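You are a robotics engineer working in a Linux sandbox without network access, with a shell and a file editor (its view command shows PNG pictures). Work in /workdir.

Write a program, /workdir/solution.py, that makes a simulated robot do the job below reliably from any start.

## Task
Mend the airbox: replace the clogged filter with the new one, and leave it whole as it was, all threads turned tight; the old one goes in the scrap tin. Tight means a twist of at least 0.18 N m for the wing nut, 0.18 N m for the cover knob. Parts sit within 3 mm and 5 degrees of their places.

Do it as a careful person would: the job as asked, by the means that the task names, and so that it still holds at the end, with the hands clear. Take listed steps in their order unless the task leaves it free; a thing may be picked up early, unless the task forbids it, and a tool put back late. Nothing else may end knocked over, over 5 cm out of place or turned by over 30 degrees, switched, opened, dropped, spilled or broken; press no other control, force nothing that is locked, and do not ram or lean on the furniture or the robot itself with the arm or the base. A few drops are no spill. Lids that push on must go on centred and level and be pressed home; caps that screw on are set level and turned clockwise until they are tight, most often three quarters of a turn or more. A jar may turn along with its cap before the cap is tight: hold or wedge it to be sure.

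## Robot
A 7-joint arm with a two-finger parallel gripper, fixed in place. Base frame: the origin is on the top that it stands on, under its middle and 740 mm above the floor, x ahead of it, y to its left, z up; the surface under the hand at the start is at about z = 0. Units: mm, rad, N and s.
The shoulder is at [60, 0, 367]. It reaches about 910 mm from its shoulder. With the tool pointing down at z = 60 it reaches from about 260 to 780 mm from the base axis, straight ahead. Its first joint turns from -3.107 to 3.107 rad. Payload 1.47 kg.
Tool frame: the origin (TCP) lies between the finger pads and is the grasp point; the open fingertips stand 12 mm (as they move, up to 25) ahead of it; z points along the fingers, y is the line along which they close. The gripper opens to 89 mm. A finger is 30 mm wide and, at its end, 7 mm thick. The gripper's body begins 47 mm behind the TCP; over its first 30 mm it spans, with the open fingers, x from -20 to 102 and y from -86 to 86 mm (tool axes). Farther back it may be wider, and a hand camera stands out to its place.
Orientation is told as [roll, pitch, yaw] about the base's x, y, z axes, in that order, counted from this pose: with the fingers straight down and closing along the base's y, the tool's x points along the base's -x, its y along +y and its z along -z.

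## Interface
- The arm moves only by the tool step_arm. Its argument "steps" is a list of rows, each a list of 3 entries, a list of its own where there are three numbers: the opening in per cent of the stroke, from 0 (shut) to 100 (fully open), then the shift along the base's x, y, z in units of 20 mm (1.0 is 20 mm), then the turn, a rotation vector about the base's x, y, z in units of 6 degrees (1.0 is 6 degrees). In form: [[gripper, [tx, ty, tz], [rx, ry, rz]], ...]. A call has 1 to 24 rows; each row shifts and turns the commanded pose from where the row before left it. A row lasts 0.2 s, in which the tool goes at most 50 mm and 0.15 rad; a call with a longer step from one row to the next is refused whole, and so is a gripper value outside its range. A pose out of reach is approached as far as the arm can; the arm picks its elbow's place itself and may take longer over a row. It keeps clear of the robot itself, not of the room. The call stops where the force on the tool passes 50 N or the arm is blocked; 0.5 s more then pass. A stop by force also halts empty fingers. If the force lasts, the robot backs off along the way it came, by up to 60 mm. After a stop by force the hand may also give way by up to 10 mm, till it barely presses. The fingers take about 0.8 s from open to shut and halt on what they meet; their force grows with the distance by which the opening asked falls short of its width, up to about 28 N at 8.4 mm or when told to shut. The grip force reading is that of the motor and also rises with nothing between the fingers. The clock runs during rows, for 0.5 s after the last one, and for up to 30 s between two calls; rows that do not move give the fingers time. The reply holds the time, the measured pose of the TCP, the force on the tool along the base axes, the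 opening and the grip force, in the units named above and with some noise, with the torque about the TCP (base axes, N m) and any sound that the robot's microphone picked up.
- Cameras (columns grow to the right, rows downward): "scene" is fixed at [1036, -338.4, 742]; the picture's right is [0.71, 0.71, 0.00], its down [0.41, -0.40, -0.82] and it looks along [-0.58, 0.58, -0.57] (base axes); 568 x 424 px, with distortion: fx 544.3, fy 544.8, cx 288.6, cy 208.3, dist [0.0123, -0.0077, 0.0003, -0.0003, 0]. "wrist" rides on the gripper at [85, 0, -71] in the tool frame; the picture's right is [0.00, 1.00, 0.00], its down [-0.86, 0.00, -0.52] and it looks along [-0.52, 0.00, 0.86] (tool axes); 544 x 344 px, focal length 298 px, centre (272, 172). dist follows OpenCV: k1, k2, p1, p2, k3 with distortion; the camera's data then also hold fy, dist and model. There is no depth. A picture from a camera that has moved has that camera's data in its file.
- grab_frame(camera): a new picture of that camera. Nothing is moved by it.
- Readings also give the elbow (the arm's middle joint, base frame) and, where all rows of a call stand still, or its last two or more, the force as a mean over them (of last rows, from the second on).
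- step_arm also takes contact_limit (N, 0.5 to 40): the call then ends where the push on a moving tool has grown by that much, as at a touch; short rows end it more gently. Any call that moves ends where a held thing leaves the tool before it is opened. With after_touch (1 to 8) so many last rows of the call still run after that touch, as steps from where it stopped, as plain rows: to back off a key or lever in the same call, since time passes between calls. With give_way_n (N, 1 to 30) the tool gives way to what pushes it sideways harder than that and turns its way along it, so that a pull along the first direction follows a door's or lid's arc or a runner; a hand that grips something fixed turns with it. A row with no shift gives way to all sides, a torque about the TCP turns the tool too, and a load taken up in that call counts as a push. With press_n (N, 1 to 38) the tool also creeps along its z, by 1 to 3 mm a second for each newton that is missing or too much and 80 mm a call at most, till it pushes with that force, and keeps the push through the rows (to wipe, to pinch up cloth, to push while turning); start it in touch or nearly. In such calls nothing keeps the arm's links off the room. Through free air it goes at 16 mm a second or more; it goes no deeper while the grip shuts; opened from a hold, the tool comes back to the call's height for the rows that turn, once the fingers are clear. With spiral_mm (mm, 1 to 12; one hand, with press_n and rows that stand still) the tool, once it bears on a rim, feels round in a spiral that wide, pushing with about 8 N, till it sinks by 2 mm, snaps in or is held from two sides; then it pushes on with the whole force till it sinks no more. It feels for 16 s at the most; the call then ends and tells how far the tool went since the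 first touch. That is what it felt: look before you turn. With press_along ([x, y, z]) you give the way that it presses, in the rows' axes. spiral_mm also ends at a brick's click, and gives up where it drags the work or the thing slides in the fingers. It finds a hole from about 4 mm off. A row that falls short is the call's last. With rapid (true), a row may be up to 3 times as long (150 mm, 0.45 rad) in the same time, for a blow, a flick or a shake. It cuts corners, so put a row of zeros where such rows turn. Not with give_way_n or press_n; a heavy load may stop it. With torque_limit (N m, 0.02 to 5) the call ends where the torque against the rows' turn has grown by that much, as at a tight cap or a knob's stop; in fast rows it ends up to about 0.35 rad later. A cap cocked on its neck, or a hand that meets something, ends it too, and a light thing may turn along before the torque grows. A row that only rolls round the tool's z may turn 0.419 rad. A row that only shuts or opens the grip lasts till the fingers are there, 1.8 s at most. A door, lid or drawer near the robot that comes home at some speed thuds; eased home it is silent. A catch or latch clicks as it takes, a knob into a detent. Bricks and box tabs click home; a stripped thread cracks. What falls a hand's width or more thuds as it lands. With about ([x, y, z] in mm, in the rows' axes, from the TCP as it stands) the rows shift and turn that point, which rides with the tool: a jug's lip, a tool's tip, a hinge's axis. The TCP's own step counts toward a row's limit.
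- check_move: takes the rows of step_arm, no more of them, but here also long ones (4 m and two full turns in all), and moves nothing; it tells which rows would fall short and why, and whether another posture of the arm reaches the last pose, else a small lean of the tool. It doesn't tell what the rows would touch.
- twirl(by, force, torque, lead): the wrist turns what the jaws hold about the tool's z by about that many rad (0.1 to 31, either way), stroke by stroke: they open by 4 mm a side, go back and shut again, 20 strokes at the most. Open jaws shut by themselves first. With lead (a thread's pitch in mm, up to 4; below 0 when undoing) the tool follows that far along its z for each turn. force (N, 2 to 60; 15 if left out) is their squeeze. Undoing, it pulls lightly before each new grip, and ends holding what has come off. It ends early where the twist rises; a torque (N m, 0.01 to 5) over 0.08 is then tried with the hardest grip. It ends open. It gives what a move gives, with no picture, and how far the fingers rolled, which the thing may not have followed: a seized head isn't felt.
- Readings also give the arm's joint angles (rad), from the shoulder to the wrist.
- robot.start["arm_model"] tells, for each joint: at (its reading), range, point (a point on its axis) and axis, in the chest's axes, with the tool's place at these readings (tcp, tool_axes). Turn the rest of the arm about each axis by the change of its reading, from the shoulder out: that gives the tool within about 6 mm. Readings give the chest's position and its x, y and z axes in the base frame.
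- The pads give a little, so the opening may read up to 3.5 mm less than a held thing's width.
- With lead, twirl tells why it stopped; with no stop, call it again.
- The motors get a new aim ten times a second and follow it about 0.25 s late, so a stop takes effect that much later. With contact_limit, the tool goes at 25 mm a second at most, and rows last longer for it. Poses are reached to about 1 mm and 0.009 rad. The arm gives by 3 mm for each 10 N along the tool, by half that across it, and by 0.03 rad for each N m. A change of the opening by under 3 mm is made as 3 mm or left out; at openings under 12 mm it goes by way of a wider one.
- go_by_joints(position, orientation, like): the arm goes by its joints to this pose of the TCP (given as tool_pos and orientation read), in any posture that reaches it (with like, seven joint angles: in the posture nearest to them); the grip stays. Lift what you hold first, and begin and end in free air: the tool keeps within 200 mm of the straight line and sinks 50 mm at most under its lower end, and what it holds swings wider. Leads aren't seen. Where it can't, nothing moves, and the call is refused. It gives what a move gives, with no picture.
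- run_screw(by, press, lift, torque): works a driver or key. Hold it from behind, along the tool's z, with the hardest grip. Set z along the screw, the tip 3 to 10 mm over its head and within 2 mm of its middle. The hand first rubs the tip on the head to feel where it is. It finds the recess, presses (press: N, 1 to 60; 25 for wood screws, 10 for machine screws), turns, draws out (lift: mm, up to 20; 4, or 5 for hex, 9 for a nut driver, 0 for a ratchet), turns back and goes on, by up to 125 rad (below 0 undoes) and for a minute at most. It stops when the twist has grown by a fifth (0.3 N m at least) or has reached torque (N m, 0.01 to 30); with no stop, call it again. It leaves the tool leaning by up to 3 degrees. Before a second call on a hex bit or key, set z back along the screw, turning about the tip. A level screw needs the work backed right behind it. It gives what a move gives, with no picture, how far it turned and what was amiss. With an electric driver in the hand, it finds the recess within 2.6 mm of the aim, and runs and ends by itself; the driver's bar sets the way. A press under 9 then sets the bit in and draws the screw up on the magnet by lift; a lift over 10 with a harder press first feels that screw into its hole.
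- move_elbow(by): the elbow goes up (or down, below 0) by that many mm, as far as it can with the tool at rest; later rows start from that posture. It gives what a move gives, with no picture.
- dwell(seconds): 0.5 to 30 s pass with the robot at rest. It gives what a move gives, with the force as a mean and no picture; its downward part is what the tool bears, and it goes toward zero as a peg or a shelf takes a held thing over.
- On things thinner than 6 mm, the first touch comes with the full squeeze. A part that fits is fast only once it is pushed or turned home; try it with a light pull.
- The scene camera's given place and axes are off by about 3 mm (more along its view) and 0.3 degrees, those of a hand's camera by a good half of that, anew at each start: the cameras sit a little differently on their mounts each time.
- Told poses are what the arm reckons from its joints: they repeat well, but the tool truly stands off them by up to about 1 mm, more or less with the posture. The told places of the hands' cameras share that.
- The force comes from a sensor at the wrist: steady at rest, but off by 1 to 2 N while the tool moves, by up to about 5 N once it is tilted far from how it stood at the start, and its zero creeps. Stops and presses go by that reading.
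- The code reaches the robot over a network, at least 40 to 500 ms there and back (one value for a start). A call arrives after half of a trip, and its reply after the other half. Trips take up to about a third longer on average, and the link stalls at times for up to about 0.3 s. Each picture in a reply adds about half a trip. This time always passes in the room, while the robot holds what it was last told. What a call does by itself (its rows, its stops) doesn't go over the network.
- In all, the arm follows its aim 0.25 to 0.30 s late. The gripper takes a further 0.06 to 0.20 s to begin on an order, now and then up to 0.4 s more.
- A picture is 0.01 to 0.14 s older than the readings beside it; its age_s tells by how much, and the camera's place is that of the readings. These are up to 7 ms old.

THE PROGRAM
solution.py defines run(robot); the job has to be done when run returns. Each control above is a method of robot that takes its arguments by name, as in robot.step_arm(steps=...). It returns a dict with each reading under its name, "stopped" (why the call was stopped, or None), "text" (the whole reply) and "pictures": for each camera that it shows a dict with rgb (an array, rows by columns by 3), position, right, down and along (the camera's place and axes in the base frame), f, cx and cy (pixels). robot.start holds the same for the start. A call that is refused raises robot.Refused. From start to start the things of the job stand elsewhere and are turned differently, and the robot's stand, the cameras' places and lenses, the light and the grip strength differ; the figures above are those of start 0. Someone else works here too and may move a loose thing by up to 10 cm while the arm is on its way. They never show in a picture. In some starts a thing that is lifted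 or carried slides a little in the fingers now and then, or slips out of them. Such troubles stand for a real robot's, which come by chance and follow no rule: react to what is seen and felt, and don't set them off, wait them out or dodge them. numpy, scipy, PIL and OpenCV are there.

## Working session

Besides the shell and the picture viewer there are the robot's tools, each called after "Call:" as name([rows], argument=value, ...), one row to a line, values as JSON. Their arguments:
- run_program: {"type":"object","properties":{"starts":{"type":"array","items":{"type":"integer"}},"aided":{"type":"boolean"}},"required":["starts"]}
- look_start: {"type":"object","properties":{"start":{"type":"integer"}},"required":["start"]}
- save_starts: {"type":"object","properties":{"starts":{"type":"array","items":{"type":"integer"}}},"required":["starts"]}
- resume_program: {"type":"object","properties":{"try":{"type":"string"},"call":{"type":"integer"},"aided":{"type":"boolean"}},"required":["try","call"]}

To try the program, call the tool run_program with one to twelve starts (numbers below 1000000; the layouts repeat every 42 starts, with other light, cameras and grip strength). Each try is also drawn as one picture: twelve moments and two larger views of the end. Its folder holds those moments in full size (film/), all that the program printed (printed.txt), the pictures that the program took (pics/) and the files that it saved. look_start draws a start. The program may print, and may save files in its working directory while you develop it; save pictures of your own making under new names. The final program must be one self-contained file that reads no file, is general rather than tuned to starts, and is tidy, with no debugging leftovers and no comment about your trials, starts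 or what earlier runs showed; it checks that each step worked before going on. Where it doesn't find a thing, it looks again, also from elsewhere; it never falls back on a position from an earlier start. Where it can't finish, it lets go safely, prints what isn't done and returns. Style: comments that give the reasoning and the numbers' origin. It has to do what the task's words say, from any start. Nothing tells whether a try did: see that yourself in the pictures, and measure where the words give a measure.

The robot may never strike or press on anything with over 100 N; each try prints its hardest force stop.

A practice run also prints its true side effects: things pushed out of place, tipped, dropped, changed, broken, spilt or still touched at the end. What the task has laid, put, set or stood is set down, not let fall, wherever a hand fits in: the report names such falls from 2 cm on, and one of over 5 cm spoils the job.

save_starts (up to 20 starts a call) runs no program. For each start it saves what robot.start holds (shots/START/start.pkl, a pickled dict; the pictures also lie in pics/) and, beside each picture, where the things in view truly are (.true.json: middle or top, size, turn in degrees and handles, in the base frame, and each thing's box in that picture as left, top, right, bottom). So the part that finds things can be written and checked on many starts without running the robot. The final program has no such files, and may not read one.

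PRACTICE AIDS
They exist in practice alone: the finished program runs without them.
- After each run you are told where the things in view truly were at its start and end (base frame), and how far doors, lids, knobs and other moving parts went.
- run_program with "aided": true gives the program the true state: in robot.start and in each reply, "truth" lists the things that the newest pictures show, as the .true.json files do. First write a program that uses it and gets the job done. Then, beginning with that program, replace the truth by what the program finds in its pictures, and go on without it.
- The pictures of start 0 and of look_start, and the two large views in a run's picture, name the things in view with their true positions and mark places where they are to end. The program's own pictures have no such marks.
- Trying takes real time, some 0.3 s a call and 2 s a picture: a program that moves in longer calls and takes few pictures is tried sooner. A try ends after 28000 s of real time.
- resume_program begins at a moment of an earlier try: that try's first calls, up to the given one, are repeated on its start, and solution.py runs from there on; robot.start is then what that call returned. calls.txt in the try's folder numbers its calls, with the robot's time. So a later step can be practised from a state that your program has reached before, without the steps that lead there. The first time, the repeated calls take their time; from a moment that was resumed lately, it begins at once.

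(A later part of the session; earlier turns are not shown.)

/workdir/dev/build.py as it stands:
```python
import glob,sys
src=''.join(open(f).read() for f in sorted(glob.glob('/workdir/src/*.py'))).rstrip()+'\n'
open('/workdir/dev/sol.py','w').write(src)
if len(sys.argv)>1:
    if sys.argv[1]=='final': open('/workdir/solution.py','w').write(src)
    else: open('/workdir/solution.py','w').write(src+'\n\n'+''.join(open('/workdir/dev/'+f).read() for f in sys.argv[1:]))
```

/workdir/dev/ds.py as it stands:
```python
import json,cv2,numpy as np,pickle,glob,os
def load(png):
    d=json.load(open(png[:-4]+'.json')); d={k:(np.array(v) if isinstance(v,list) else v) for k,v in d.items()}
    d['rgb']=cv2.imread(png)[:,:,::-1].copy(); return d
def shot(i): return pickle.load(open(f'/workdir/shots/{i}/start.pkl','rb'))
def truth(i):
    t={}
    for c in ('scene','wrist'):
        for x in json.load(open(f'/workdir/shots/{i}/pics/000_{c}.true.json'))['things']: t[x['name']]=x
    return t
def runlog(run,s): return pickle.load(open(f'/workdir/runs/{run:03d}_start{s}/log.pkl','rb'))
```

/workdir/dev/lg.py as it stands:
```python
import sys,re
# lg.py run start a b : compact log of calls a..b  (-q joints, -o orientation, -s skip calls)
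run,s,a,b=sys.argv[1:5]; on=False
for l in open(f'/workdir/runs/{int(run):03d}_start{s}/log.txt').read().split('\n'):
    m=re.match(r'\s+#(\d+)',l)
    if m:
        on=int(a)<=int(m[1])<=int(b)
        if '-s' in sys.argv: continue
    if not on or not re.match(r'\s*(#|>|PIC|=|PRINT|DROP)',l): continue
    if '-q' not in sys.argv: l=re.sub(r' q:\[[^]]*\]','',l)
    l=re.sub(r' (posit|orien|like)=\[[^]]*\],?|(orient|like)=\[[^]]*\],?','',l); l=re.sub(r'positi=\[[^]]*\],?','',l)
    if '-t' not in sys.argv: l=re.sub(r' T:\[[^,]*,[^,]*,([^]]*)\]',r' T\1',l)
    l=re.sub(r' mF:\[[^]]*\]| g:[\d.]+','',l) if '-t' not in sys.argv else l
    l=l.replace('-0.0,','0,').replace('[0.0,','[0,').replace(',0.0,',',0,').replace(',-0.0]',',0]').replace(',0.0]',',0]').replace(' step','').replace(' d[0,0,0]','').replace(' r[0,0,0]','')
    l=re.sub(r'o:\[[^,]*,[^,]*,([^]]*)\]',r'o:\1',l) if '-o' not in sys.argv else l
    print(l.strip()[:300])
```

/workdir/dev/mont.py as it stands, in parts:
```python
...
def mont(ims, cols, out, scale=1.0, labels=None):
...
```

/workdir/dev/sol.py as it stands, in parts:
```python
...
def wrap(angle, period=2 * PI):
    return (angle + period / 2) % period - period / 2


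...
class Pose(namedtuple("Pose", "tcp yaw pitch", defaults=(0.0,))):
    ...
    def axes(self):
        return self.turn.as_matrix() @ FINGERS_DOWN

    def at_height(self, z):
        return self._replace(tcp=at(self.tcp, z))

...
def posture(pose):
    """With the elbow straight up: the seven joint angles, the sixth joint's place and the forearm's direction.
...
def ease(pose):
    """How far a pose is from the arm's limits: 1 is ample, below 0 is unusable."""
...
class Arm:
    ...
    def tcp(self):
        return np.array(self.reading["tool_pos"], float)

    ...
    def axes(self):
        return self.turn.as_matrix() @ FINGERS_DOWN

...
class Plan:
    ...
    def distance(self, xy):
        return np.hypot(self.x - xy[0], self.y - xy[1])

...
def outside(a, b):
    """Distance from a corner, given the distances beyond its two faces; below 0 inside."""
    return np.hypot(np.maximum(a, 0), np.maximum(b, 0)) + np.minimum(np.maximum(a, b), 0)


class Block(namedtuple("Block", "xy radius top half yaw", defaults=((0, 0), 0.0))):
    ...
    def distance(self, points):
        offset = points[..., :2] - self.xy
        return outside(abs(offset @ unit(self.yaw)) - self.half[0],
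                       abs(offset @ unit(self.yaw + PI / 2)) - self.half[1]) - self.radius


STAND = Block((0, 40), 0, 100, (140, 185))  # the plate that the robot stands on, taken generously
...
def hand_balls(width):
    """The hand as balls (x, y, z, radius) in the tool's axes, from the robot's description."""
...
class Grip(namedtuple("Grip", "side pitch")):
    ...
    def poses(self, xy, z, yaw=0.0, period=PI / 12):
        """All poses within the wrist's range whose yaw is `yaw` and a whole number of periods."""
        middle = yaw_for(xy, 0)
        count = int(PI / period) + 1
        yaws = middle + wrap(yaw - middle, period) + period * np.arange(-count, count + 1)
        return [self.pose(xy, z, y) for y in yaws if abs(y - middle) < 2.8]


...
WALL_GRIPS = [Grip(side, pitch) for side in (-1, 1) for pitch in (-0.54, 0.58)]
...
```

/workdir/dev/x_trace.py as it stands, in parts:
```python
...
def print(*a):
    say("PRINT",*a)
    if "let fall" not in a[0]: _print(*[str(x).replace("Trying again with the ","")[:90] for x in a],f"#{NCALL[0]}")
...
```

```bash
cd /workdir && python3 dev/lg.py 33 28 540 563 -q -o | cut -c1-250
```

```text
#540 928 n2 g47 d[0,0,35.0]  p:[523.4,144.0,84.8] o:[-0.002,0.578,-1.201] F:[-0.2,0.5,-0.1] T-0.02 w:41.5 q:[0.267,0.618,-0.18,1.988,0.867,0.934,-2.501]
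#541 930 n4 g47 d[0,0,155.3]  p:[524.2,144.5,240.9] o:[-0.002,0.576,-1.201] F:[-0.2,0.7,0.3] T0.0 w:41.5 q:[0.278,0.288,-0.223,1.984,0.668,1.171,-2.244]
#542 932 n6 g47 d[20.9,67.1,-0.3] r[-0.55,-0.18,-0.11]  p:[545.5,211.3,239.8] o:[0.002,0,-1.309] F:[-0.2,0,-0.4] T0.0 w:41.5 q:[0.675,0.302,-0.286,1.932,0.105,0.922,-1.494]
#543 934 n1 g100  p:[545.5,211.7,239.9] o:[0.002,0,-1.307] T-0.01 w:88.8 q:[0.675,0.302,-0.284,1.932,0.105,0.92,-1.496]
#544 935 n1 g100  p:[545.5,211.7,239.9] o:[0.002,0,-1.307] T-0.01 w:88.8 q:[0.675,0.302,-0.284,1.932,0.105,0.92,-1.496]
PIC 48 scrap/look_at filter lid:[711, 249, 12]y-15t0 stud seal:[500, -1, 6]y104t180 airbox cover:[320, 30, 51]y0t0 wing nut:[570, 9, 10]y65t0 cover knob:[449, 49, 10]y67t0 clogged filter:[564, 163, 27]y-2t0
= part_scores ('clogged filter', 1.0, [562.0, 163.0])
= find_tin (0.9, [557.8145855656514, 165.1066196506164])
> fit new filter #545
>> sight new filter #545
#546 939 n8 g100 d[-314.2,59.2,0.1]  p:[231.8,270.8,240.6] o:[-0.002,0.007,-1.309] F:[0,0.3,-0.1] T-0.01 w:88.8 q:[0.981,-0.391,0.023,2.691,0.019,0.838,-0.845]
#547 940 n1 g100  p:[231.7,270.8,240.6] o:[-0.002,0.007,-1.309] T-0.01 w:88.8 q:[0.981,-0.391,0.023,2.691,0.019,0.836,-0.845]
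#548 941 n1 g100  p:[231.7,270.9,240.6] o:[-0.002,0.007,-1.309] T-0.01 w:88.8 q:[0.981,-0.391,0.023,2.691,0.019,0.836,-0.845]
PIC 49 pick_up_filter/sight/search_part/viewpoints/look_at new filter:[201, 154, 23]y51t0 filter lid:[711, 249, 12]y-15t0 stud seal:[500, -1, 6]y104t180 airbox cover:[320, 30, 51]y0t0 wing nut:[570, 9, 10]y65t0 cover knob:[449, 49, 10]y67t0 clogged f
= part_scores ('new filter', 1.0, [200.0, 153.0])
#550 944 n7 g100 d[-28.5,-41.4,-0.1] r[-0.27,0,-0.55]  p:[202.8,229.5,240.2] o:[-0.004,-0.265,-1.848] F:[-0.2,0.2,-0.1] T0.02 w:88.8 q:[0.88,-0.358,0.175,2.625,-0.002,1.126,-0.255]
#551 946 n7 g100 d[-28.5,-41.5,-0.1] r[-0.23,0.14,-0.55]  p:[174.4,187.9,240.3] o:[0,-0.534,-2.401] F:[-0.1,0.3,0.2] T0.01 w:88.8 q:[0.773,-0.278,0.148,2.58,0.127,1.368,0.105]
#552 948 n1 g47  p:[173.6,188.5,240.2] o:[0,-0.536,-2.4] T0.03 w:42.0 q:[0.775,-0.278,0.15,2.58,0.129,1.368,0.106]
#553 954 n24 g47 d[0,0,-117.9] contac=4 p:[173.7,188.4,122.8] o:[-0.001,-0.539,-2.398] F:[-0.3,0.2,0.1] T0.02 w:42.0 q:[0.764,0.061,0.173,2.67,0.113,0.944,0.106]
#554 955 n9 g47 d[0,0,-44.2] contac=4 p:[173.4,188.4,116.4] o:[-0.001,-0.538,-2.398] F:[-0.3,0.2,0.1] T0.03 w:42.0 q:[0.764,0.084,0.173,2.67,0.11,0.922,0.106] out of reach,approached as far as the arm can:row 2 (row 2:the arm would meet the robot's b
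#555 956 n2 g47 d[-0.1,0,-38.4]  p:[173.4,188.4,116.5] o:[-0.001,-0.538,-2.398] F:[-0.3,0.1,0.3] T0.03 w:42.0 q:[0.764,0.082,0.173,2.672,0.11,0.92,0.106] out of reach,approached as far as the arm can:row 1 (row 1:the arm would meet the robot's body; 
#556 958 n2 g47  p:[173.4,188.4,116.4] o:[-0.001,-0.538,-2.398] T0.04 w:42.0 q:[0.764,0.082,0.173,2.672,0.11,0.92,0.106]
#557 959 n2 g47 d[0.8,-0.6,-38.4]  p:[173.4,188.4,116.4] o:[-0.001,-0.538,-2.398] F:[-0.4,0.1,0.1] T0.03 w:42.0 q:[0.764,0.082,0.173,2.672,0.11,0.92,0.106] out of reach,approached as far as the arm can:row 1 (row 1:the arm would meet the robot's body
#558 960 n2 g47  p:[173.4,188.4,116.4] o:[-0.001,-0.538,-2.398] T0.03 w:42.0 q:[0.764,0.082,0.173,2.672,0.11,0.92,0.106]
#559 961 n2 g47 d[0.8,-0.6,-38.4]  p:[173.4,188.4,116.4] o:[-0.001,-0.538,-2.398] F:[-0.2,0.2,0.3] T0.03 w:42.0 q:[0.764,0.082,0.173,2.672,0.11,0.92,0.106] out of reach,approached as far as the arm can:row 1 (row 1:the arm would meet the robot's body
#560 962 n2 g47  p:[173.4,188.4,116.4] o:[-0.001,-0.538,-2.398] T0.02 w:42.0 q:[0.764,0.082,0.173,2.672,0.11,0.92,0.106]
#561 963 n2 g47 d[0.8,-0.6,-38.4]  p:[173.4,188.4,116.4] o:[-0.001,-0.538,-2.398] F:[-0.3,0.1,0.3] T0.02 w:42.0 q:[0.764,0.082,0.173,2.672,0.11,0.92,0.106] out of reach,approached as far as the arm can:row 1 (row 1:the arm would meet the robot's body
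#562 965 n2 g47  p:[173.4,188.4,116.4] o:[-0.001,-0.538,-2.398] T0.02 w:42.0 q:[0.764,0.082,0.173,2.672,0.11,0.92,0.106]
PRINT Giving up: the arm cannot reach a pose that it needs. Not done: fit the new filter, put on the filter lid, put on the wing nut, put on the seal, put on the cover, put on the cover knob.
> withdraw #562
#563 967 n5 g47 d[0,0,183.6]  p:[173.6,187.9,299.7] o:[0,-0.534,-2.4] F:[-0.5,0.2,-0.1] T0.02 w:42.0 q:[0.787,-0.375,0.126,2.478,0.122,1.566,0.117]
```

```bash
cd /workdir && python3 dev/lg.py 33 18 903 946 | cut -c1-260 | grep -v "g100"; echo; python3 dev/lg.py 33 22 412 430 | cut -c1-260
```

```text
#903 1444 n1 g67  p:[71.1,-552.8,148.7] o:-0.262 T0.0 w:60.1
PIC 95 put_on/pick_up/grasp new filter:[290, -530, 89]y38t0 filter lid:[290, -531, 116]y-110t0 stud seal:[290, -530, 146]y154t0 airbox cover:[71, -551, 51]y-90t0 cover knob:[321, -361, 10]y136t0 clogged filter:[258, -740, 27]y-159t0
= part_scores ('cover', 1.0, [71.0, -551.0])
#905 1446 n1 g67 d[0.3,0.9,0.1]  p:[71.2,-551.2,148.5] o:-0.262 F:[0.4,0.1,-0.2] T0.0 w:60.1
#906 1448 n7 g67 d[0,0,-32.0] contac=4 p:[71.5,-551.1,116.3] o:-0.262 F:[0.4,0.7,-0.2] T0.01 w:60.1
#907 1450 n1 g0  p:[71.5,-551.0,116.5] o:-0.262 T0.02 w:38.4
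>> slide_on #907
#908 1452 n7 g0 d[0,0,197.5]  p:[71.2,-551.1,313.7] o:-0.264 F:[0,0.5,-1.6] T0.0 w:38.4
#909 1454 n8 g0 d[219.7,20.6,0]  p:[291.1,-530.7,314.1] o:-0.264 F:[0.7,0.2,-1.4] T0.0 w:38.4
#910 1460 n24 g0 d[0,0,-70.6] contac=4 p:[291.2,-530.7,243.7] o:-0.264 F:[0.5,0.3,-1.8] T0.0 w:38.4
#911 1463 n19 g0 d[0,0,-55.9] contac=4 p:[291.1,-530.9,212.1] o:-0.264 F:[0.6,0.5,-1.9] T-0.01 w:38.4 stopped in row 14:TOUCH
#912 1467 n2 g0 press_=8,spiral=4,press_=[0, 0, -1] p:[291.3,-530.4,188.5] o:-0.264 T0.0 w:38.4 the tool went since the first touch:[0.2,0.7,-23.6] stopped in row 2:it sank and bears again,or is held from two sides; the commanded pose is now the measured one
#913 1468 n1 g0 d[0,0,-0.9] contac=4 p:[291.3,-530.4,188.5] o:-0.265 F:[0.4,0.4,-0.2] T-0.01 w:38.4
#914 1470 n6 g0 d[0,0,-9.0] contac=3 p:[291.3,-530.6,188.5] o:-0.264 F:[0.2,0.8,-1.0] T0.01 w:38.4 stopped in row 2:TOUCH
#915 1476 n2 g0 press_=8,spiral=4,press_=[0, 0, -1] p:[290.0,-529.1,187.9] o:-0.267 T-0.04 w:38.4 the tool went since the first touch:[-1.3,1.6,-0.4] stopped in row 2:it sank and bears again,or is held from two sides; the commanded pose is now the measured one
#916 1477 n1 g0 d[0,0,-0.3] r[0.01,0,0] contac=4 p:[290.2,-529.4,188.3] o:-0.269 F:[0.7,-0.2,0.5] T-0.01 w:38.4
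#917 1478 n6 g0 d[0,0,-9.0] contac=3 p:[290.2,-529.3,188.1] o:-0.267 F:[0.3,0.3,-0.1] T0.01 w:38.4 stopped in row 3:TOUCH
PRINT Trying again with the cover: the cover does not go on.
> park #917
#918 1484 n24 g0 d[0,0,116.3] contac=15 p:[290.7,-528.6,303.8] o:-0.267 F:[0.3,0.3,-1.4] T0.0 w:38.4
#919 1485 n2 g0 d[0,0,9.7] contac=15 p:[290.6,-529.2,313.1] o:-0.267 F:[0.6,0.3,-1.3] T-0.01 w:38.4
#920 1487 n8 g0 d[-219.1,-21.7,0] r[0,0.02,0.01]  p:[70.9,-550.5,313.1] o:-0.266 F:[0.4,0.2,-1.5] T-0.01 w:38.4
>> set_down #920
#921 1489 n5 g0 d[0,-0.1,-142.2]  p:[70.8,-551.3,171.7] o:-0.266 F:[1.0,0.3,-1.6] T0.0 w:38.4
#922 1492 n10 g0 d[0,0,-47.0] contac=4 p:[71.1,-550.5,123.9] o:-0.256 F:[0.4,0.4,-1.5] T0.0 w:38.4
#923 1493 n18 g0 d[0,0,-26.0] contac=3 p:[71.0,-551.2,122.6] o:-0.257 F:[0.4,0.4,0] T0.0 w:38.4 stopped in row 4:TOUCH
#924 1495 n1 g67  p:[71.3,-550.7,122.7] o:-0.257 T0.0 w:60.5
#925 1496 n2 g67 d[0,0,35.0]  p:[71.4,-550.8,157.5] o:-0.257 F:[0.7,0.2,-0.3] T-0.01 w:60.5
> put_on cover #925
>> pick_up cover #925
>>> sight cover #925
#926 1497 n2 g67 d[0,0,82.4]  p:[71.4,-550.5,240.0] o:-0.257 F:[0.2,0.6,-0.5] T0.0 w:60.5
#927 1499 n2 g67 d[-48.5,12.9,0]  p:[22.5,-537.8,240.7] o:-0.262 F:[0.4,0.1,0.1] T0.0 w:60.5
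#928 1500 go_b   p:[22.1,-537.9,241.2] o:-0.263 F:[0.3,-0.1,-0.2] T0.0 w:60.5
PIC 96 pick_up/sight/search_part/viewpoints/look_at new filter:[290, -530, 89]y38t0 filter lid:[290, -531, 116]y-110t0 stud seal:[290, -530, 146]y154t0 airbox cover:[70, -551, 51]y-90t0 cover knob:[321, -361, 10]y136t0 clogged filter:[258, -740, 27]y-159t0
= part_scores ('cover', 0.73, [71.0, -551.0])
#933 1506 n1 g67  p:[71.3,-550.5,239.4] o:-0.263 T0.0 w:60.1
#934 1508 n4 g67 d[-0.2,-0.2,-91.3]  p:[71.3,-551.3,148.9] o:-0.263 F:[0.5,0.3,-0.2] T0.0 w:60.1
#935 1508 n1 g67  p:[71.4,-551.2,148.7] o:-0.263 T0.0 w:60.1
PIC 97 put_on/pick_up/grasp new filter:[290, -530, 89]y38t0 filter lid:[290, -531, 116]y-110t0 stud seal:[290, -530, 146]y154t0 airbox cover:[70, -551, 51]y-90t0 cover knob:[321, -361, 10]y136t0 clogged filter:[258, -740, 27]y-159t0
= part_scores ('cover', 1.0, [70.0, -551.0])
#937 1510 n1 g67 d[-0.5,-0.4,-0.1]  p:[71.3,-551.8,148.5] o:-0.262 F:[-0.1,-0.1,-0.2] T0.0 w:60.1
#938 1512 n7 g67 d[0,0,-32.0] contac=4 p:[71.2,-551.3,116.1] o:-0.263 F:[0.4,0.3,-0.3] T0.0 w:60.1
#939 1514 n1 g0  p:[71.3,-551.3,116.3] o:-0.263 T-0.01 w:38.4
>> slide_on #939
#940 1517 n7 g0 d[0,0,197.5]  p:[70.8,-551.1,313.1] o:-0.263 F:[0.4,0.6,-1.5] T0.0 w:38.4
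#941 1519 n8 g0 d[220.1,20.6,0]  p:[290.4,-530.7,313.4] o:-0.262 F:[0.2,0.1,-1.2] T-0.01 w:38.4
#942 1525 n24 g0 d[0,0,-70.4] contac=4 p:[290.9,-531.0,244.1] o:-0.26 F:[0.4,0.6,-1.5] T0.01 w:38.4
PRINT Trying again with the cover: it slipped out of the fingers.
> after_slip cover #942
#943 1531 n1 g67  p:[291.4,-530.4,197.1] o:-0.263 T0.0 w:60.5
DROP cover hand [294.0, -527.0, 198.0] fall 82 r 5 -> [291.0, -529.0, 120.0] tilt 3 moved 4 #946
> put_on cover #946
>> pick_up cover #946
>>> sight cover #946

#412 766 n7 g100 d[-1.7,-16.9,0] r[-0.09,0.1,-0.72]  p:[331.2,131.6,240.8] o:-2.752 F:[0.8,-1.4,-0.6] T-0.08 w:88.8
#413 769 n7 g100 d[-1.9,-17.0,-0.3] r[0,0.13,-0.72]  p:[328.7,114.0,240.4] o:2.801 F:[1.1,-0.9,-0.9] T-0.05 w:88.8
#414 771 n7 g100 d[-1.7,-16.8,-0.2] r[0.08,0.1,-0.72]  p:[327.5,97.2,240.5] o:2.084 F:[0.9,-1.2,-0.8] T0.0 w:88.8
#415 773 n1 g47  p:[327.5,97.5,240.5] o:2.087 T-0.01 w:42.0
#416 775 n6 g47 d[-0.1,0,-162.2]  p:[327.6,97.9,78.3] o:2.089 F:[1.2,-1.5,-0.9] T0.01 w:42.0
#417 776 n1 g47  p:[327.3,97.8,78.3] o:2.087 T0.0 w:42.0
PIC 38 fit/pick_up_filter/grasp new filter:[288, 80, 23]y-105t0 filter lid:[510, -29, 12]y0t0 stud seal:[540, 70, 6]y-37t0 airbox cover:[280, 310, 51]y15t0 wing nut:[610, 81, 10]y16t0 cover knob:[450, 69, 10]y91t0 clogged filter:[728, 190, 27]y-1t0
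= part_scores ('new filter', 1.0, [287.0, 78.0])
#419 778 n1 g47 d[1.3,-0.3,-0.1]  p:[328.9,97.7,78.1] o:2.079 F:[0.8,-0.9,-1.0] T0.01 w:42.0
#420 780 n7 g47 d[0,0,-32.0] contac=4 p:[329.1,96.9,45.6] o:2.08 F:[0.9,-1.0,-0.8] T0.0 w:42.0
#421 783 n1 g0  p:[329.0,96.9,45.8] o:2.08 T0.0 w:28.0
>> slide_on #421
#422 785 n7 g0 d[0,0,197.5]  p:[328.3,97.5,243.9] o:2.078 F:[1.1,-1.1,-1.6] T0.01 w:25.2
#423 788 n9 g0 d[192.2,160.4,0]  p:[521.5,257.9,242.9] o:2.08 F:[0.8,-1.2,-1.7] T-0.01 w:25.2
#424 793 n24 g0 d[0,0,-70.6] contac=4 p:[521.6,257.6,173.3] o:2.08 F:[1.1,-1.1,-1.5] T0.02 w:25.2
#425 797 n19 g0 d[0,0,-55.9] contac=4 p:[521.3,257.4,144.7] o:2.08 F:[1.3,-1.2,-1.8] T0.02 w:24.8 stopped in row 12:TOUCH
#426 815 n2 g0 press_=8,spiral=4,press_=[0, 0, -1] p:[521.3,261.4,136.2] o:2.133 T0.02 w:25.2 the tool went since the first touch:[-2.1,4.1,-6.1]
#427 816 n7 g0 d[0,0,-19.2] r[0.02,-0.04,-0.02] contac=4 p:[523.2,260.9,135.4] o:2.133 F:[1.2,-1.3,-0.3] T0.01 w:25.2 stopped in row 3:TOUCH
#428 834 n2 g0 press_=8,spiral=4,press_=[0, 0, -1] p:[521.8,257.8,134.0] o:2.166 T0.21 w:25.2 the tool went since the first touch:[-2.6,-3.0,-0.8]
#429 835 n6 g0 d[0,0,-17.0] r[0.02,-0.03,-0.02] contac=4 p:[521.7,258.1,133.2] o:2.162 F:[1.1,-0.8,-1.4] T0.0 w:25.6 stopped in row 2:TOUCH
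PRINT Trying again with the new filter: the new filter does not go on.
> park #429
#430 841 n23 g0 d[0,0,110.3] contac=15 p:[521.6,258.0,244.5] o:2.162 F:[0.9,-1.1,-1.9] T-0.02 w:25.6
```

```bash
cd /workdir && grep "#554 " runs/033_start28/log.txt | cut -c200-600; python3 dev/build.py; cd dev; cat > t_28.py <<'EOF'
from sol import *
xy=np.array([200.,153]); R=[]
for g in WALL_GRIPS:
    for p in g.poses(xy,46,period=0.3):
        b=hand_balls(42); c=p.tcp+b[:,:3]@p.axes.T; d=outside(STAND.distance(c),c[:,2]-100)-b[:,3]
        j,w,a=posture(p); R.append((min(d.min(),70*ease(p)-20,70*ease(p.at_height(243))-20),g,p,d,j,w))
for m,g,p,d,j,w in sorted(R,key=lambda r:-r[0])[:10]: print(round(m),tuple(g),p.tcp.round(),round(wrap(p.yaw),2),'hand',d.min().round(),d.argmin(),'ease',round(ease(p),2),j.round(2),w.round())
EOF
python3 t_28.py; python3 - <<'EOF'
import sys; sys.path.insert(0,'/workdir/dev')
from ds import *; from mont import mont
L=runlog(33,28)
ims=[L[49]['pic']['rgb'][:,:,::-1],cv2.imread(sorted(glob.glob('/workdir/runs/033_start28/film/*'))[-1])]
mont(ims,2,'/tmp/a.png',1)
import numpy as np
for s in range(30):
    t=truth(s)
    if 'new filter' in t: c=t['new filter']['centre']; print(s,c[:2],round(np.hypot(c[0]-60,c[1])),end='; ')
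EOF
```

```text
.106] out of reach,approached as far as the arm can:row 2 (row 2:the arm would meet the robot's body; short by 4.0 mm and 0.0 rad)
50 (-1, -0.54) [224. 190.  46.] 2.68 hand 52.0 8 ease 1 [0.61 0.33 0.   2.7  0.92 0.61 0.18] [274. 150. 296.]
50 (1, -0.54) [223. 116.  46.] -2.7 hand 51.0 4 ease 1 [0.57 0.32 0.   2.7  0.11 0.66 0.02] [280. 141. 297.]
50 (1, -0.54) [233. 124.  46.] -2.4 hand 53.0 7 ease 1 [ 0.66  0.34  0.    2.65 -0.07  0.68 -0.02] [277. 167. 297.]
45 (-1, -0.54) [212. 195.  46.] 2.98 hand 45.0 8 ease 1 [0.68 0.34 0.   2.66 0.7  0.64 0.17] [272. 172. 296.]
45 (1, -0.54) [211. 111.  46.] -3.0 hand 45.0 4 ease 1 [0.5  0.3  0.   2.76 0.31 0.62 0.05] [273. 116. 297.]
41 (1, -0.54) [240. 135.  46.] -2.1 hand 41.0 7 ease 1 [ 0.75  0.36  0.    2.63 -0.24  0.69 -0.07] [266. 192. 297.]
37 (-1, -0.54) [233. 181.  46.] 2.38 hand 52.0 11 ease 0.81 [0.55 0.31 0.   2.74 1.17 0.57 0.17] [271. 130. 297.]
33 (-1, -0.54) [199. 197.  46.] -3.0 hand 33.0 4 ease 1 [0.77 0.36 0.   2.63 0.51 0.67 0.15] [262. 195. 297.]
32 (1, -0.54) [198. 109.  46.] 2.98 hand 32.0 8 ease 1 [0.45 0.27 0.   2.83 0.57 0.58 0.05] [259.  96. 297.]
27 (1, -0.54) [243. 148.  46.] -1.8 hand 27.0 7 ease 1 [ 0.84  0.36  0.    2.62 -0.4   0.68 -0.12] [249. 211. 297.]
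0 [274.0, 178.0] 278; 1 [144.0, -488.0] 495; 2 [304.0, 142.0] 282; 3 [325.0, 261.0] 372; 4 [250.0, 249.0] 313; 5 [275.0, 377.0] 434; 6 [219.0, -344.0] 379; 7 [59.0, 394.0] 394; 8 [306.0, 186.0] 308; 9 [262.0, 260.0] 329; 10 [28.0, 355.0] 356; 11 [198.0, 247.0] 283; 12 [341.0, 79.0] 292; 13 [269.0, 189.0] 282; 14 [187.0, 255.0] 285; 15 [248.0, 366.0] 411; 16 [248.0, 241.0] 306; 17 [333.0, 183.0] 329; 18 [186.0, -423.0] 441; 19 [271.0, 253.0] 329; 20 [197.0, 188.0] 233; 21 [271.0, -87.0] 228; 22 [288.0, 80.0] 242; 23 [346.0, 84.0] 298; 24 [324.0, 97.0] 281; 25 [60.0, 396.0] 396; 26 [277.0, 306.0] 375; 27 [233.0, 45.0] 179; 28 [201.0, 154.0] 209; 29 [189.0, 331.0] 355; 
```

View /tmp/a.png

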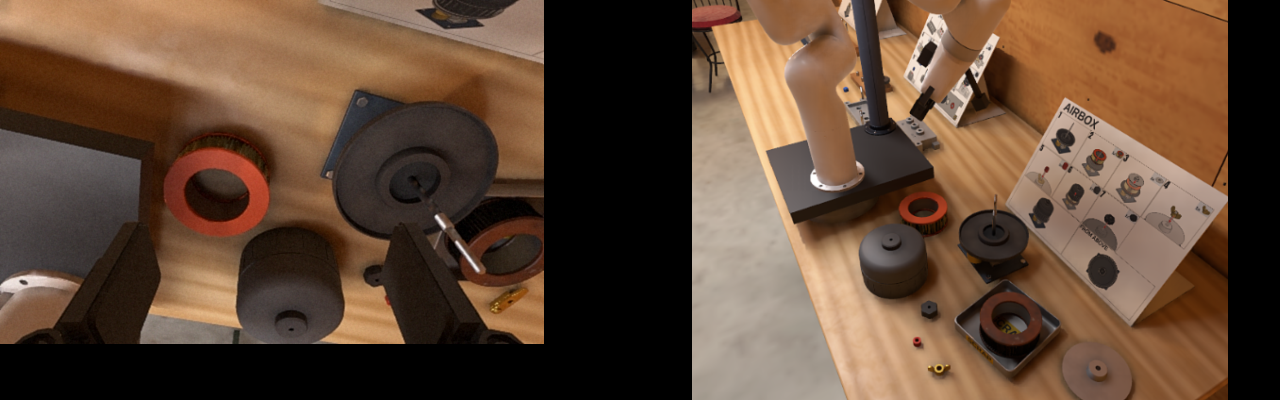

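```bash
cd /workdir && ls && wc -l src/*
```

```text
__pycache__
dev
pics
runs
shots
solution.py
src
start0
   56 src/10_head.py
   17 src/12_parts.py
  222 src/15_arm.py
  123 src/20_view.py
  158 src/30_find.py
   70 src/35_fallen.py
  155 src/40_room.py
  197 src/50_scout.py
  399 src/60_job.py
 1397 total
```

```bash
cd /workdir && cat src/10_head* src/12_parts* src/15_arm*
```

```text
"""Replace the airbox's filter.

The airbox is a stack on one stud: filter, lid, wing nut, seal, cover, knob.
The parts come off from the top and are set down on free bench, the filters are
swapped, and the parts go back in reverse order. All lengths are in mm, in the
base frame, with the bench at z = 0.
"""
import math
from collections import namedtuple
from contextlib import suppress
from copy import copy
from functools import cached_property
from itertools import chain, islice, product

import cv2
import numpy as np
from scipy.optimize import least_squares
from scipy.spatial.transform import Rotation

PI = math.pi


class Trouble(Exception):
    """A step did not work and cannot be put right."""


class Setback(Exception):
    """A step did not work, and is worth another try."""


class Slipped(Setback):
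    """The held part has left the fingers."""


def unit(angle):
    return np.array([math.cos(angle), math.sin(angle)])


def at(xy, z):
    return np.array([xy[0], xy[1], z], float)


def gap(a, b):
    """Distance between two places as seen from above."""
    return math.hypot(a[0] - b[0], a[1] - b[1])


def wrap(angle, period=2 * PI):
    return (angle + period / 2) % period - period / 2


def ramp(value, low, high):
    """0 at low, 1 at high, linear between them."""
    return np.clip((value - low) / (high - low), 0, 1)


# The parts, measured on the airbox. seat: height of the underside when in place.
# hold: height of the TCP over the underside, such that the fingertips reach well down the
# part and still clear what is under it. width: reading when held. opening: to pass over it.
# snag: the least height over its seat or thread at which it can lodge, on a rim, a spigot or the stud's end.
Part = namedtuple("Part", "name radius height seat hold width opening snag")
KNOB = Part("cover knob", 18, 19, 169, 27.5, 33.6, 52, 4.5)
COVER = Part("cover", 72, 103, 66, 116.6, 40, 60, 3)
SEAL = Part("seal", 7.5, 12, 140, 27.5, 14.9, 34, 37)
NUT = Part("wing nut", 20, 19, 128, 28, 16.6, 53, 42)
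LID = Part("filter lid", 60, 23, 105, 36.3, 34.1, 54, 7)
OLD_FILTER = Part("clogged filter", 58, 46, 66, 46, 26.4, 42, 15)
NEW_FILTER = OLD_FILTER._replace(name="new filter")

STUD_TOP, LID_TOP = 179.5, 114.6
TIN_HALF, TIN_RIM, TIN_FLOOR = 75, 28, 4


# ---------------------------------------------------------------- the arm

SHOULDER = np.array([60.0, 0.0, 367.0])
FINGERS_DOWN = np.diag([-1.0, 1.0, -1.0])
LEFT_LIMIT = 1.9  # rad of the first joint; beyond it the arm meets the post on its stand
STROKE = 0.89  # mm of opening for each per cent


class Pose(namedtuple("Pose", "tcp yaw pitch", defaults=(0.0,))):
    """A pose of the tool. Pitch is about the line of closing and lifts the camera's side.

    Yaw is not wrapped, so that it also tells how far the wrist is wound.
    """

    @property
    def turn(self):
        return Rotation.from_euler("yz", [self.pitch, self.yaw])

    @property
    def axes(self):
        return self.turn.as_matrix() @ FINGERS_DOWN

    def at_height(self, z):
        return self._replace(tcp=at(self.tcp, z))

    def towards(self, other, share):
        return Pose(*(a + share * (b - a) for a, b in zip(self, other)))


def yaw_for(xy, roll):
    """The yaw at which the last joint reads `roll`; at 0 the camera is on the far side of the hand."""
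    return math.atan2(xy[1] - SHOULDER[1], xy[0] - SHOULDER[0]) - PI - roll


def wound(xy, yaw):
    """The same yaw, wound so as to be nearest the middle of the last joint's range, and kept within 2.8 rad of it."""
    return yaw_for(xy, np.clip(wrap(yaw_for(xy, yaw)), -2.8, 2.8))


def posture(pose):
    """With the elbow straight up: the seven joint angles, the sixth joint's place and the forearm's direction.

    The sizes are those of robot.start["arm_model"]: upper arm 298 and forearm 351, their axes
    0.18 and 0.22 rad off those lines; the sixth joint 247 behind the TCP and 76 aside.
    """
    x, y, z = pose.axes.T
    ahead, bend = at(-unit(yaw_for(pose.tcp, 0)), 0), 1
    for _ in range(4):
        aside = ahead - (ahead @ z) * z
        wrist = pose.tcp - 247 * z - math.copysign(76, bend) * aside / np.linalg.norm(aside) - SHOULDER
        span, swing = np.linalg.norm(wrist), math.atan2(wrist[1], wrist[0])
        rise = math.asin(wrist[2] / span)
        up, down = (math.acos(np.clip((span ** 2 + a ** 2 - b ** 2) / (2 * a * span), -1, 1))
                    for a, b in ((298, 351), (351, 298)))
        lean, dip = PI / 2 - rise - up - 0.18, rise - down - 0.22
        ahead = at(unit(swing) * math.cos(dip), math.sin(dip))
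        bend = z @ at(unit(swing) * math.sin(dip), -math.cos(dip))
    nominal = yaw_for(pose.tcp, pose.yaw)
    joints = [swing, lean, 0, PI / 2 - lean - dip, math.atan2(z[:2] @ unit(swing + PI / 2), bend),
              math.acos(ahead @ z), nominal + wrap(-math.atan2(ahead @ y, ahead @ x) - nominal)]
    return np.array(joints), wrist + SHOULDER, ahead


def ease(pose):
    """How far a pose is from the arm's limits: 1 is ample, below 0 is unusable."""
    joints, wrist, _ = posture(pose)
    span = np.linalg.norm(wrist - SHOULDER)
    # The hand must stay bent down from the forearm: where the two line up, the wrist flips over.
    bend = math.sin(joints[5]) * math.cos(joints[4])
    return min((646 - span) / 25, (span - 150) / 40, (bend - 0.05) / 0.2, (2.9 - abs(joints[6])) / 0.3,
               (LEFT_LIMIT - joints[0]) / 0.2, 1)


class Arm:
    """Moves the tool between poses, and keeps track of what has been commanded."""

    def __init__(self, robot):
        self.robot, self.reading = robot, robot.start
        self.grip = float(np.clip(self.width / STROKE, 0, 100))
        self.held = None  # (part, grip)
        self.call("move_elbow", by=200)
        self.adopt()

    def call(self, control, **arguments):
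        """Use one of the robot's controls; returns why it was stopped, if it was."""
        self.reading = getattr(self.robot, control)(**arguments)
        stopped = self.reading["stopped"]
        # Calls that press do not tell of a loss, but the fingers then close on the stud or on nothing.
        if "left the tool" in (stopped or "") or (self.held and self.width < self.held[0].width / 2):
            self.held = None
            self.adopt()
            raise Slipped("it slipped out of the fingers")
        return stopped

    @property
    def tcp(self):
        return np.array(self.reading["tool_pos"], float)

    @property
    def turn(self):
        return Rotation.from_euler("xyz", self.reading["orientation"])

    @property
    def axes(self):
        return self.turn.as_matrix() @ FINGERS_DOWN

    @property
    def width(self):
        return self.reading["width"]

    def adopt(self):
        """Take the measured pose for the commanded one, after a call that left that open."""
        near = yaw_for(self.tcp, self.reading["joint angles"][6])
        _, pitch, yaw = self.reading["orientation"]
        self.pose, self.aim_turn = Pose(self.tcp, near + wrap(yaw - near), pitch), self.turn

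    def send(self, rows, **options):
        rows = [[self.grip, (shift / 20).tolist(), (np.degrees(turn) / 6).tolist()] for shift, turn in rows]
        for i in range(0, len(rows), 24):
            stopped = self.call("step_arm", steps=rows[i:i + 24], **options)
            if stopped:
                return stopped
        return None

    def rest(self, rows=1, **options):
        return self.send([(np.zeros(3), np.zeros(3))] * rows, **options)

    def open_to(self, width):
        self.grip = min(width / STROKE, 100)
        self.rest()

    def rows_to(self, goal, step):
        """Rows for a straight move, each within the limits of 50 mm and 0.15 rad."""
        way = goal.tcp - self.pose.tcp
        swing = abs(goal.yaw - self.pose.yaw) + abs(goal.pitch - self.pose.pitch)
        n = max(1, math.ceil(np.linalg.norm(way) / step), math.ceil(swing / 0.13))
        # Any tilt that is left over from a contact is taken out along the way.
        left = (self.aim_turn * self.pose.turn.inv()).as_rotvec()
        n = max(n, math.ceil(np.linalg.norm(left) / 0.015))
        turns = [Rotation.from_rotvec(left * (1 - i / n)) * self.pose.towards(goal, i / n).turn for i in range(n + 1)]
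        return [(way / n, (b * a.inv()).as_rotvec()) for a, b in zip(turns, turns[1:])]

    def move(self, goal, step=45):
        """Go through free air, and make sure of arriving."""
        for _ in range(4):
            stopped = self.send(self.rows_to(goal, step))
            if stopped:
                self.adopt()
                raise Trouble(f"the arm was stopped: {stopped}")
            self.pose, self.aim_turn = goal, goal.turn
            if self.settled():
                return
            self.adopt()
        raise Trouble("the arm cannot reach a pose that it needs")

    def settled(self):
        """Is the tool where it was sent? Poses are reached to about 1 mm and 0.009 rad."""
        for waits in (1, 0):
            miss, twist = self.tcp - self.pose.tcp, (self.turn * self.aim_turn.inv()).as_rotvec()
            if np.linalg.norm(miss) < 1.6 and np.linalg.norm(twist) < 0.016:
                # Each miss is mostly chance, so only a share of it is put down to the bookkeeping.
                self.pose = self.pose._replace(tcp=self.pose.tcp + 0.3 * miss)
                self.aim_turn = Rotation.from_rotvec(0.3 * twist) * self.aim_turn
                return True
            if waits:
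                self.rest(2)
        return False

    def feel(self, z, step=5, limit=4):
        """Go straight up or down to a height, or until something is touched; True at a touch."""
        goal = self.pose.at_height(z)
        stopped = self.send(self.rows_to(goal, step), contact_limit=limit)
        self.pose, self.aim_turn = goal, goal.turn
        if stopped or abs(self.tcp[2] - z) > 1.6:
            self.pose = goal.at_height(self.tcp[2])
        return bool(stopped)

    def spiral(self):
        """Let a part that bears on a rim feel its way in."""
        self.rest(2, press_n=8, spiral_mm=4, press_along=[0, 0, -1])
        self.adopt()

    def tidy_elbow(self):
        """Turning the hand lets the elbow wander aside, towards the joints' limits; bring it back up.

        By joints, and at most 0.4 rad at a time, so that the tool strays by no more than 6 mm.
        """
        for _ in range(5):
            joints = np.array(self.reading["joint angles"])
            if abs(joints[2]) < 0.3:
                return
            like = joints + min(1, 0.4 / abs(joints[2])) * (posture(self.pose)[0] - joints)
            try:
                stopped = self.call("go_by_joints", position=self.tcp.tolist(),
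                                    orientation=list(self.reading["orientation"]), like=like.tolist())
            except self.robot.Refused:
                return
            self.adopt()
            if stopped:
                raise Trouble(f"the arm was stopped: {stopped}")

    def fly(self, goal):
        """A long move through free air, in legs that are too short for the elbow to go far astray."""
        start = self.pose
        legs = math.ceil(len(self.rows_to(goal, 45)) / 8)
        for leg in range(1, legs + 1):
            # A held part goes at 0.15 m/s, so that it is not thrown far if it slips.
            self.move(start.towards(goal, leg / legs), step=30 if self.held else 45)
            self.tidy_elbow()

    def roll(self, angle, step=0.39, **options):
        """Turn about the upright tool's own axis, which may go at 0.419 rad a row."""
        n = math.ceil(abs(angle) / step)
        stopped = self.send([(np.zeros(3), np.array([0, 0, angle / n]))] * n, **options)
        if stopped:
            near = yaw_for(self.tcp, self.reading["joint angles"][6])
            angle = near + wrap(self.reading["orientation"][2] - near) - self.pose.yaw
        self.pose = self.pose._replace(yaw=self.pose.yaw + angle)
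        self.aim_turn = Rotation.from_rotvec([0, 0, angle]) * self.aim_turn
        return stopped
```

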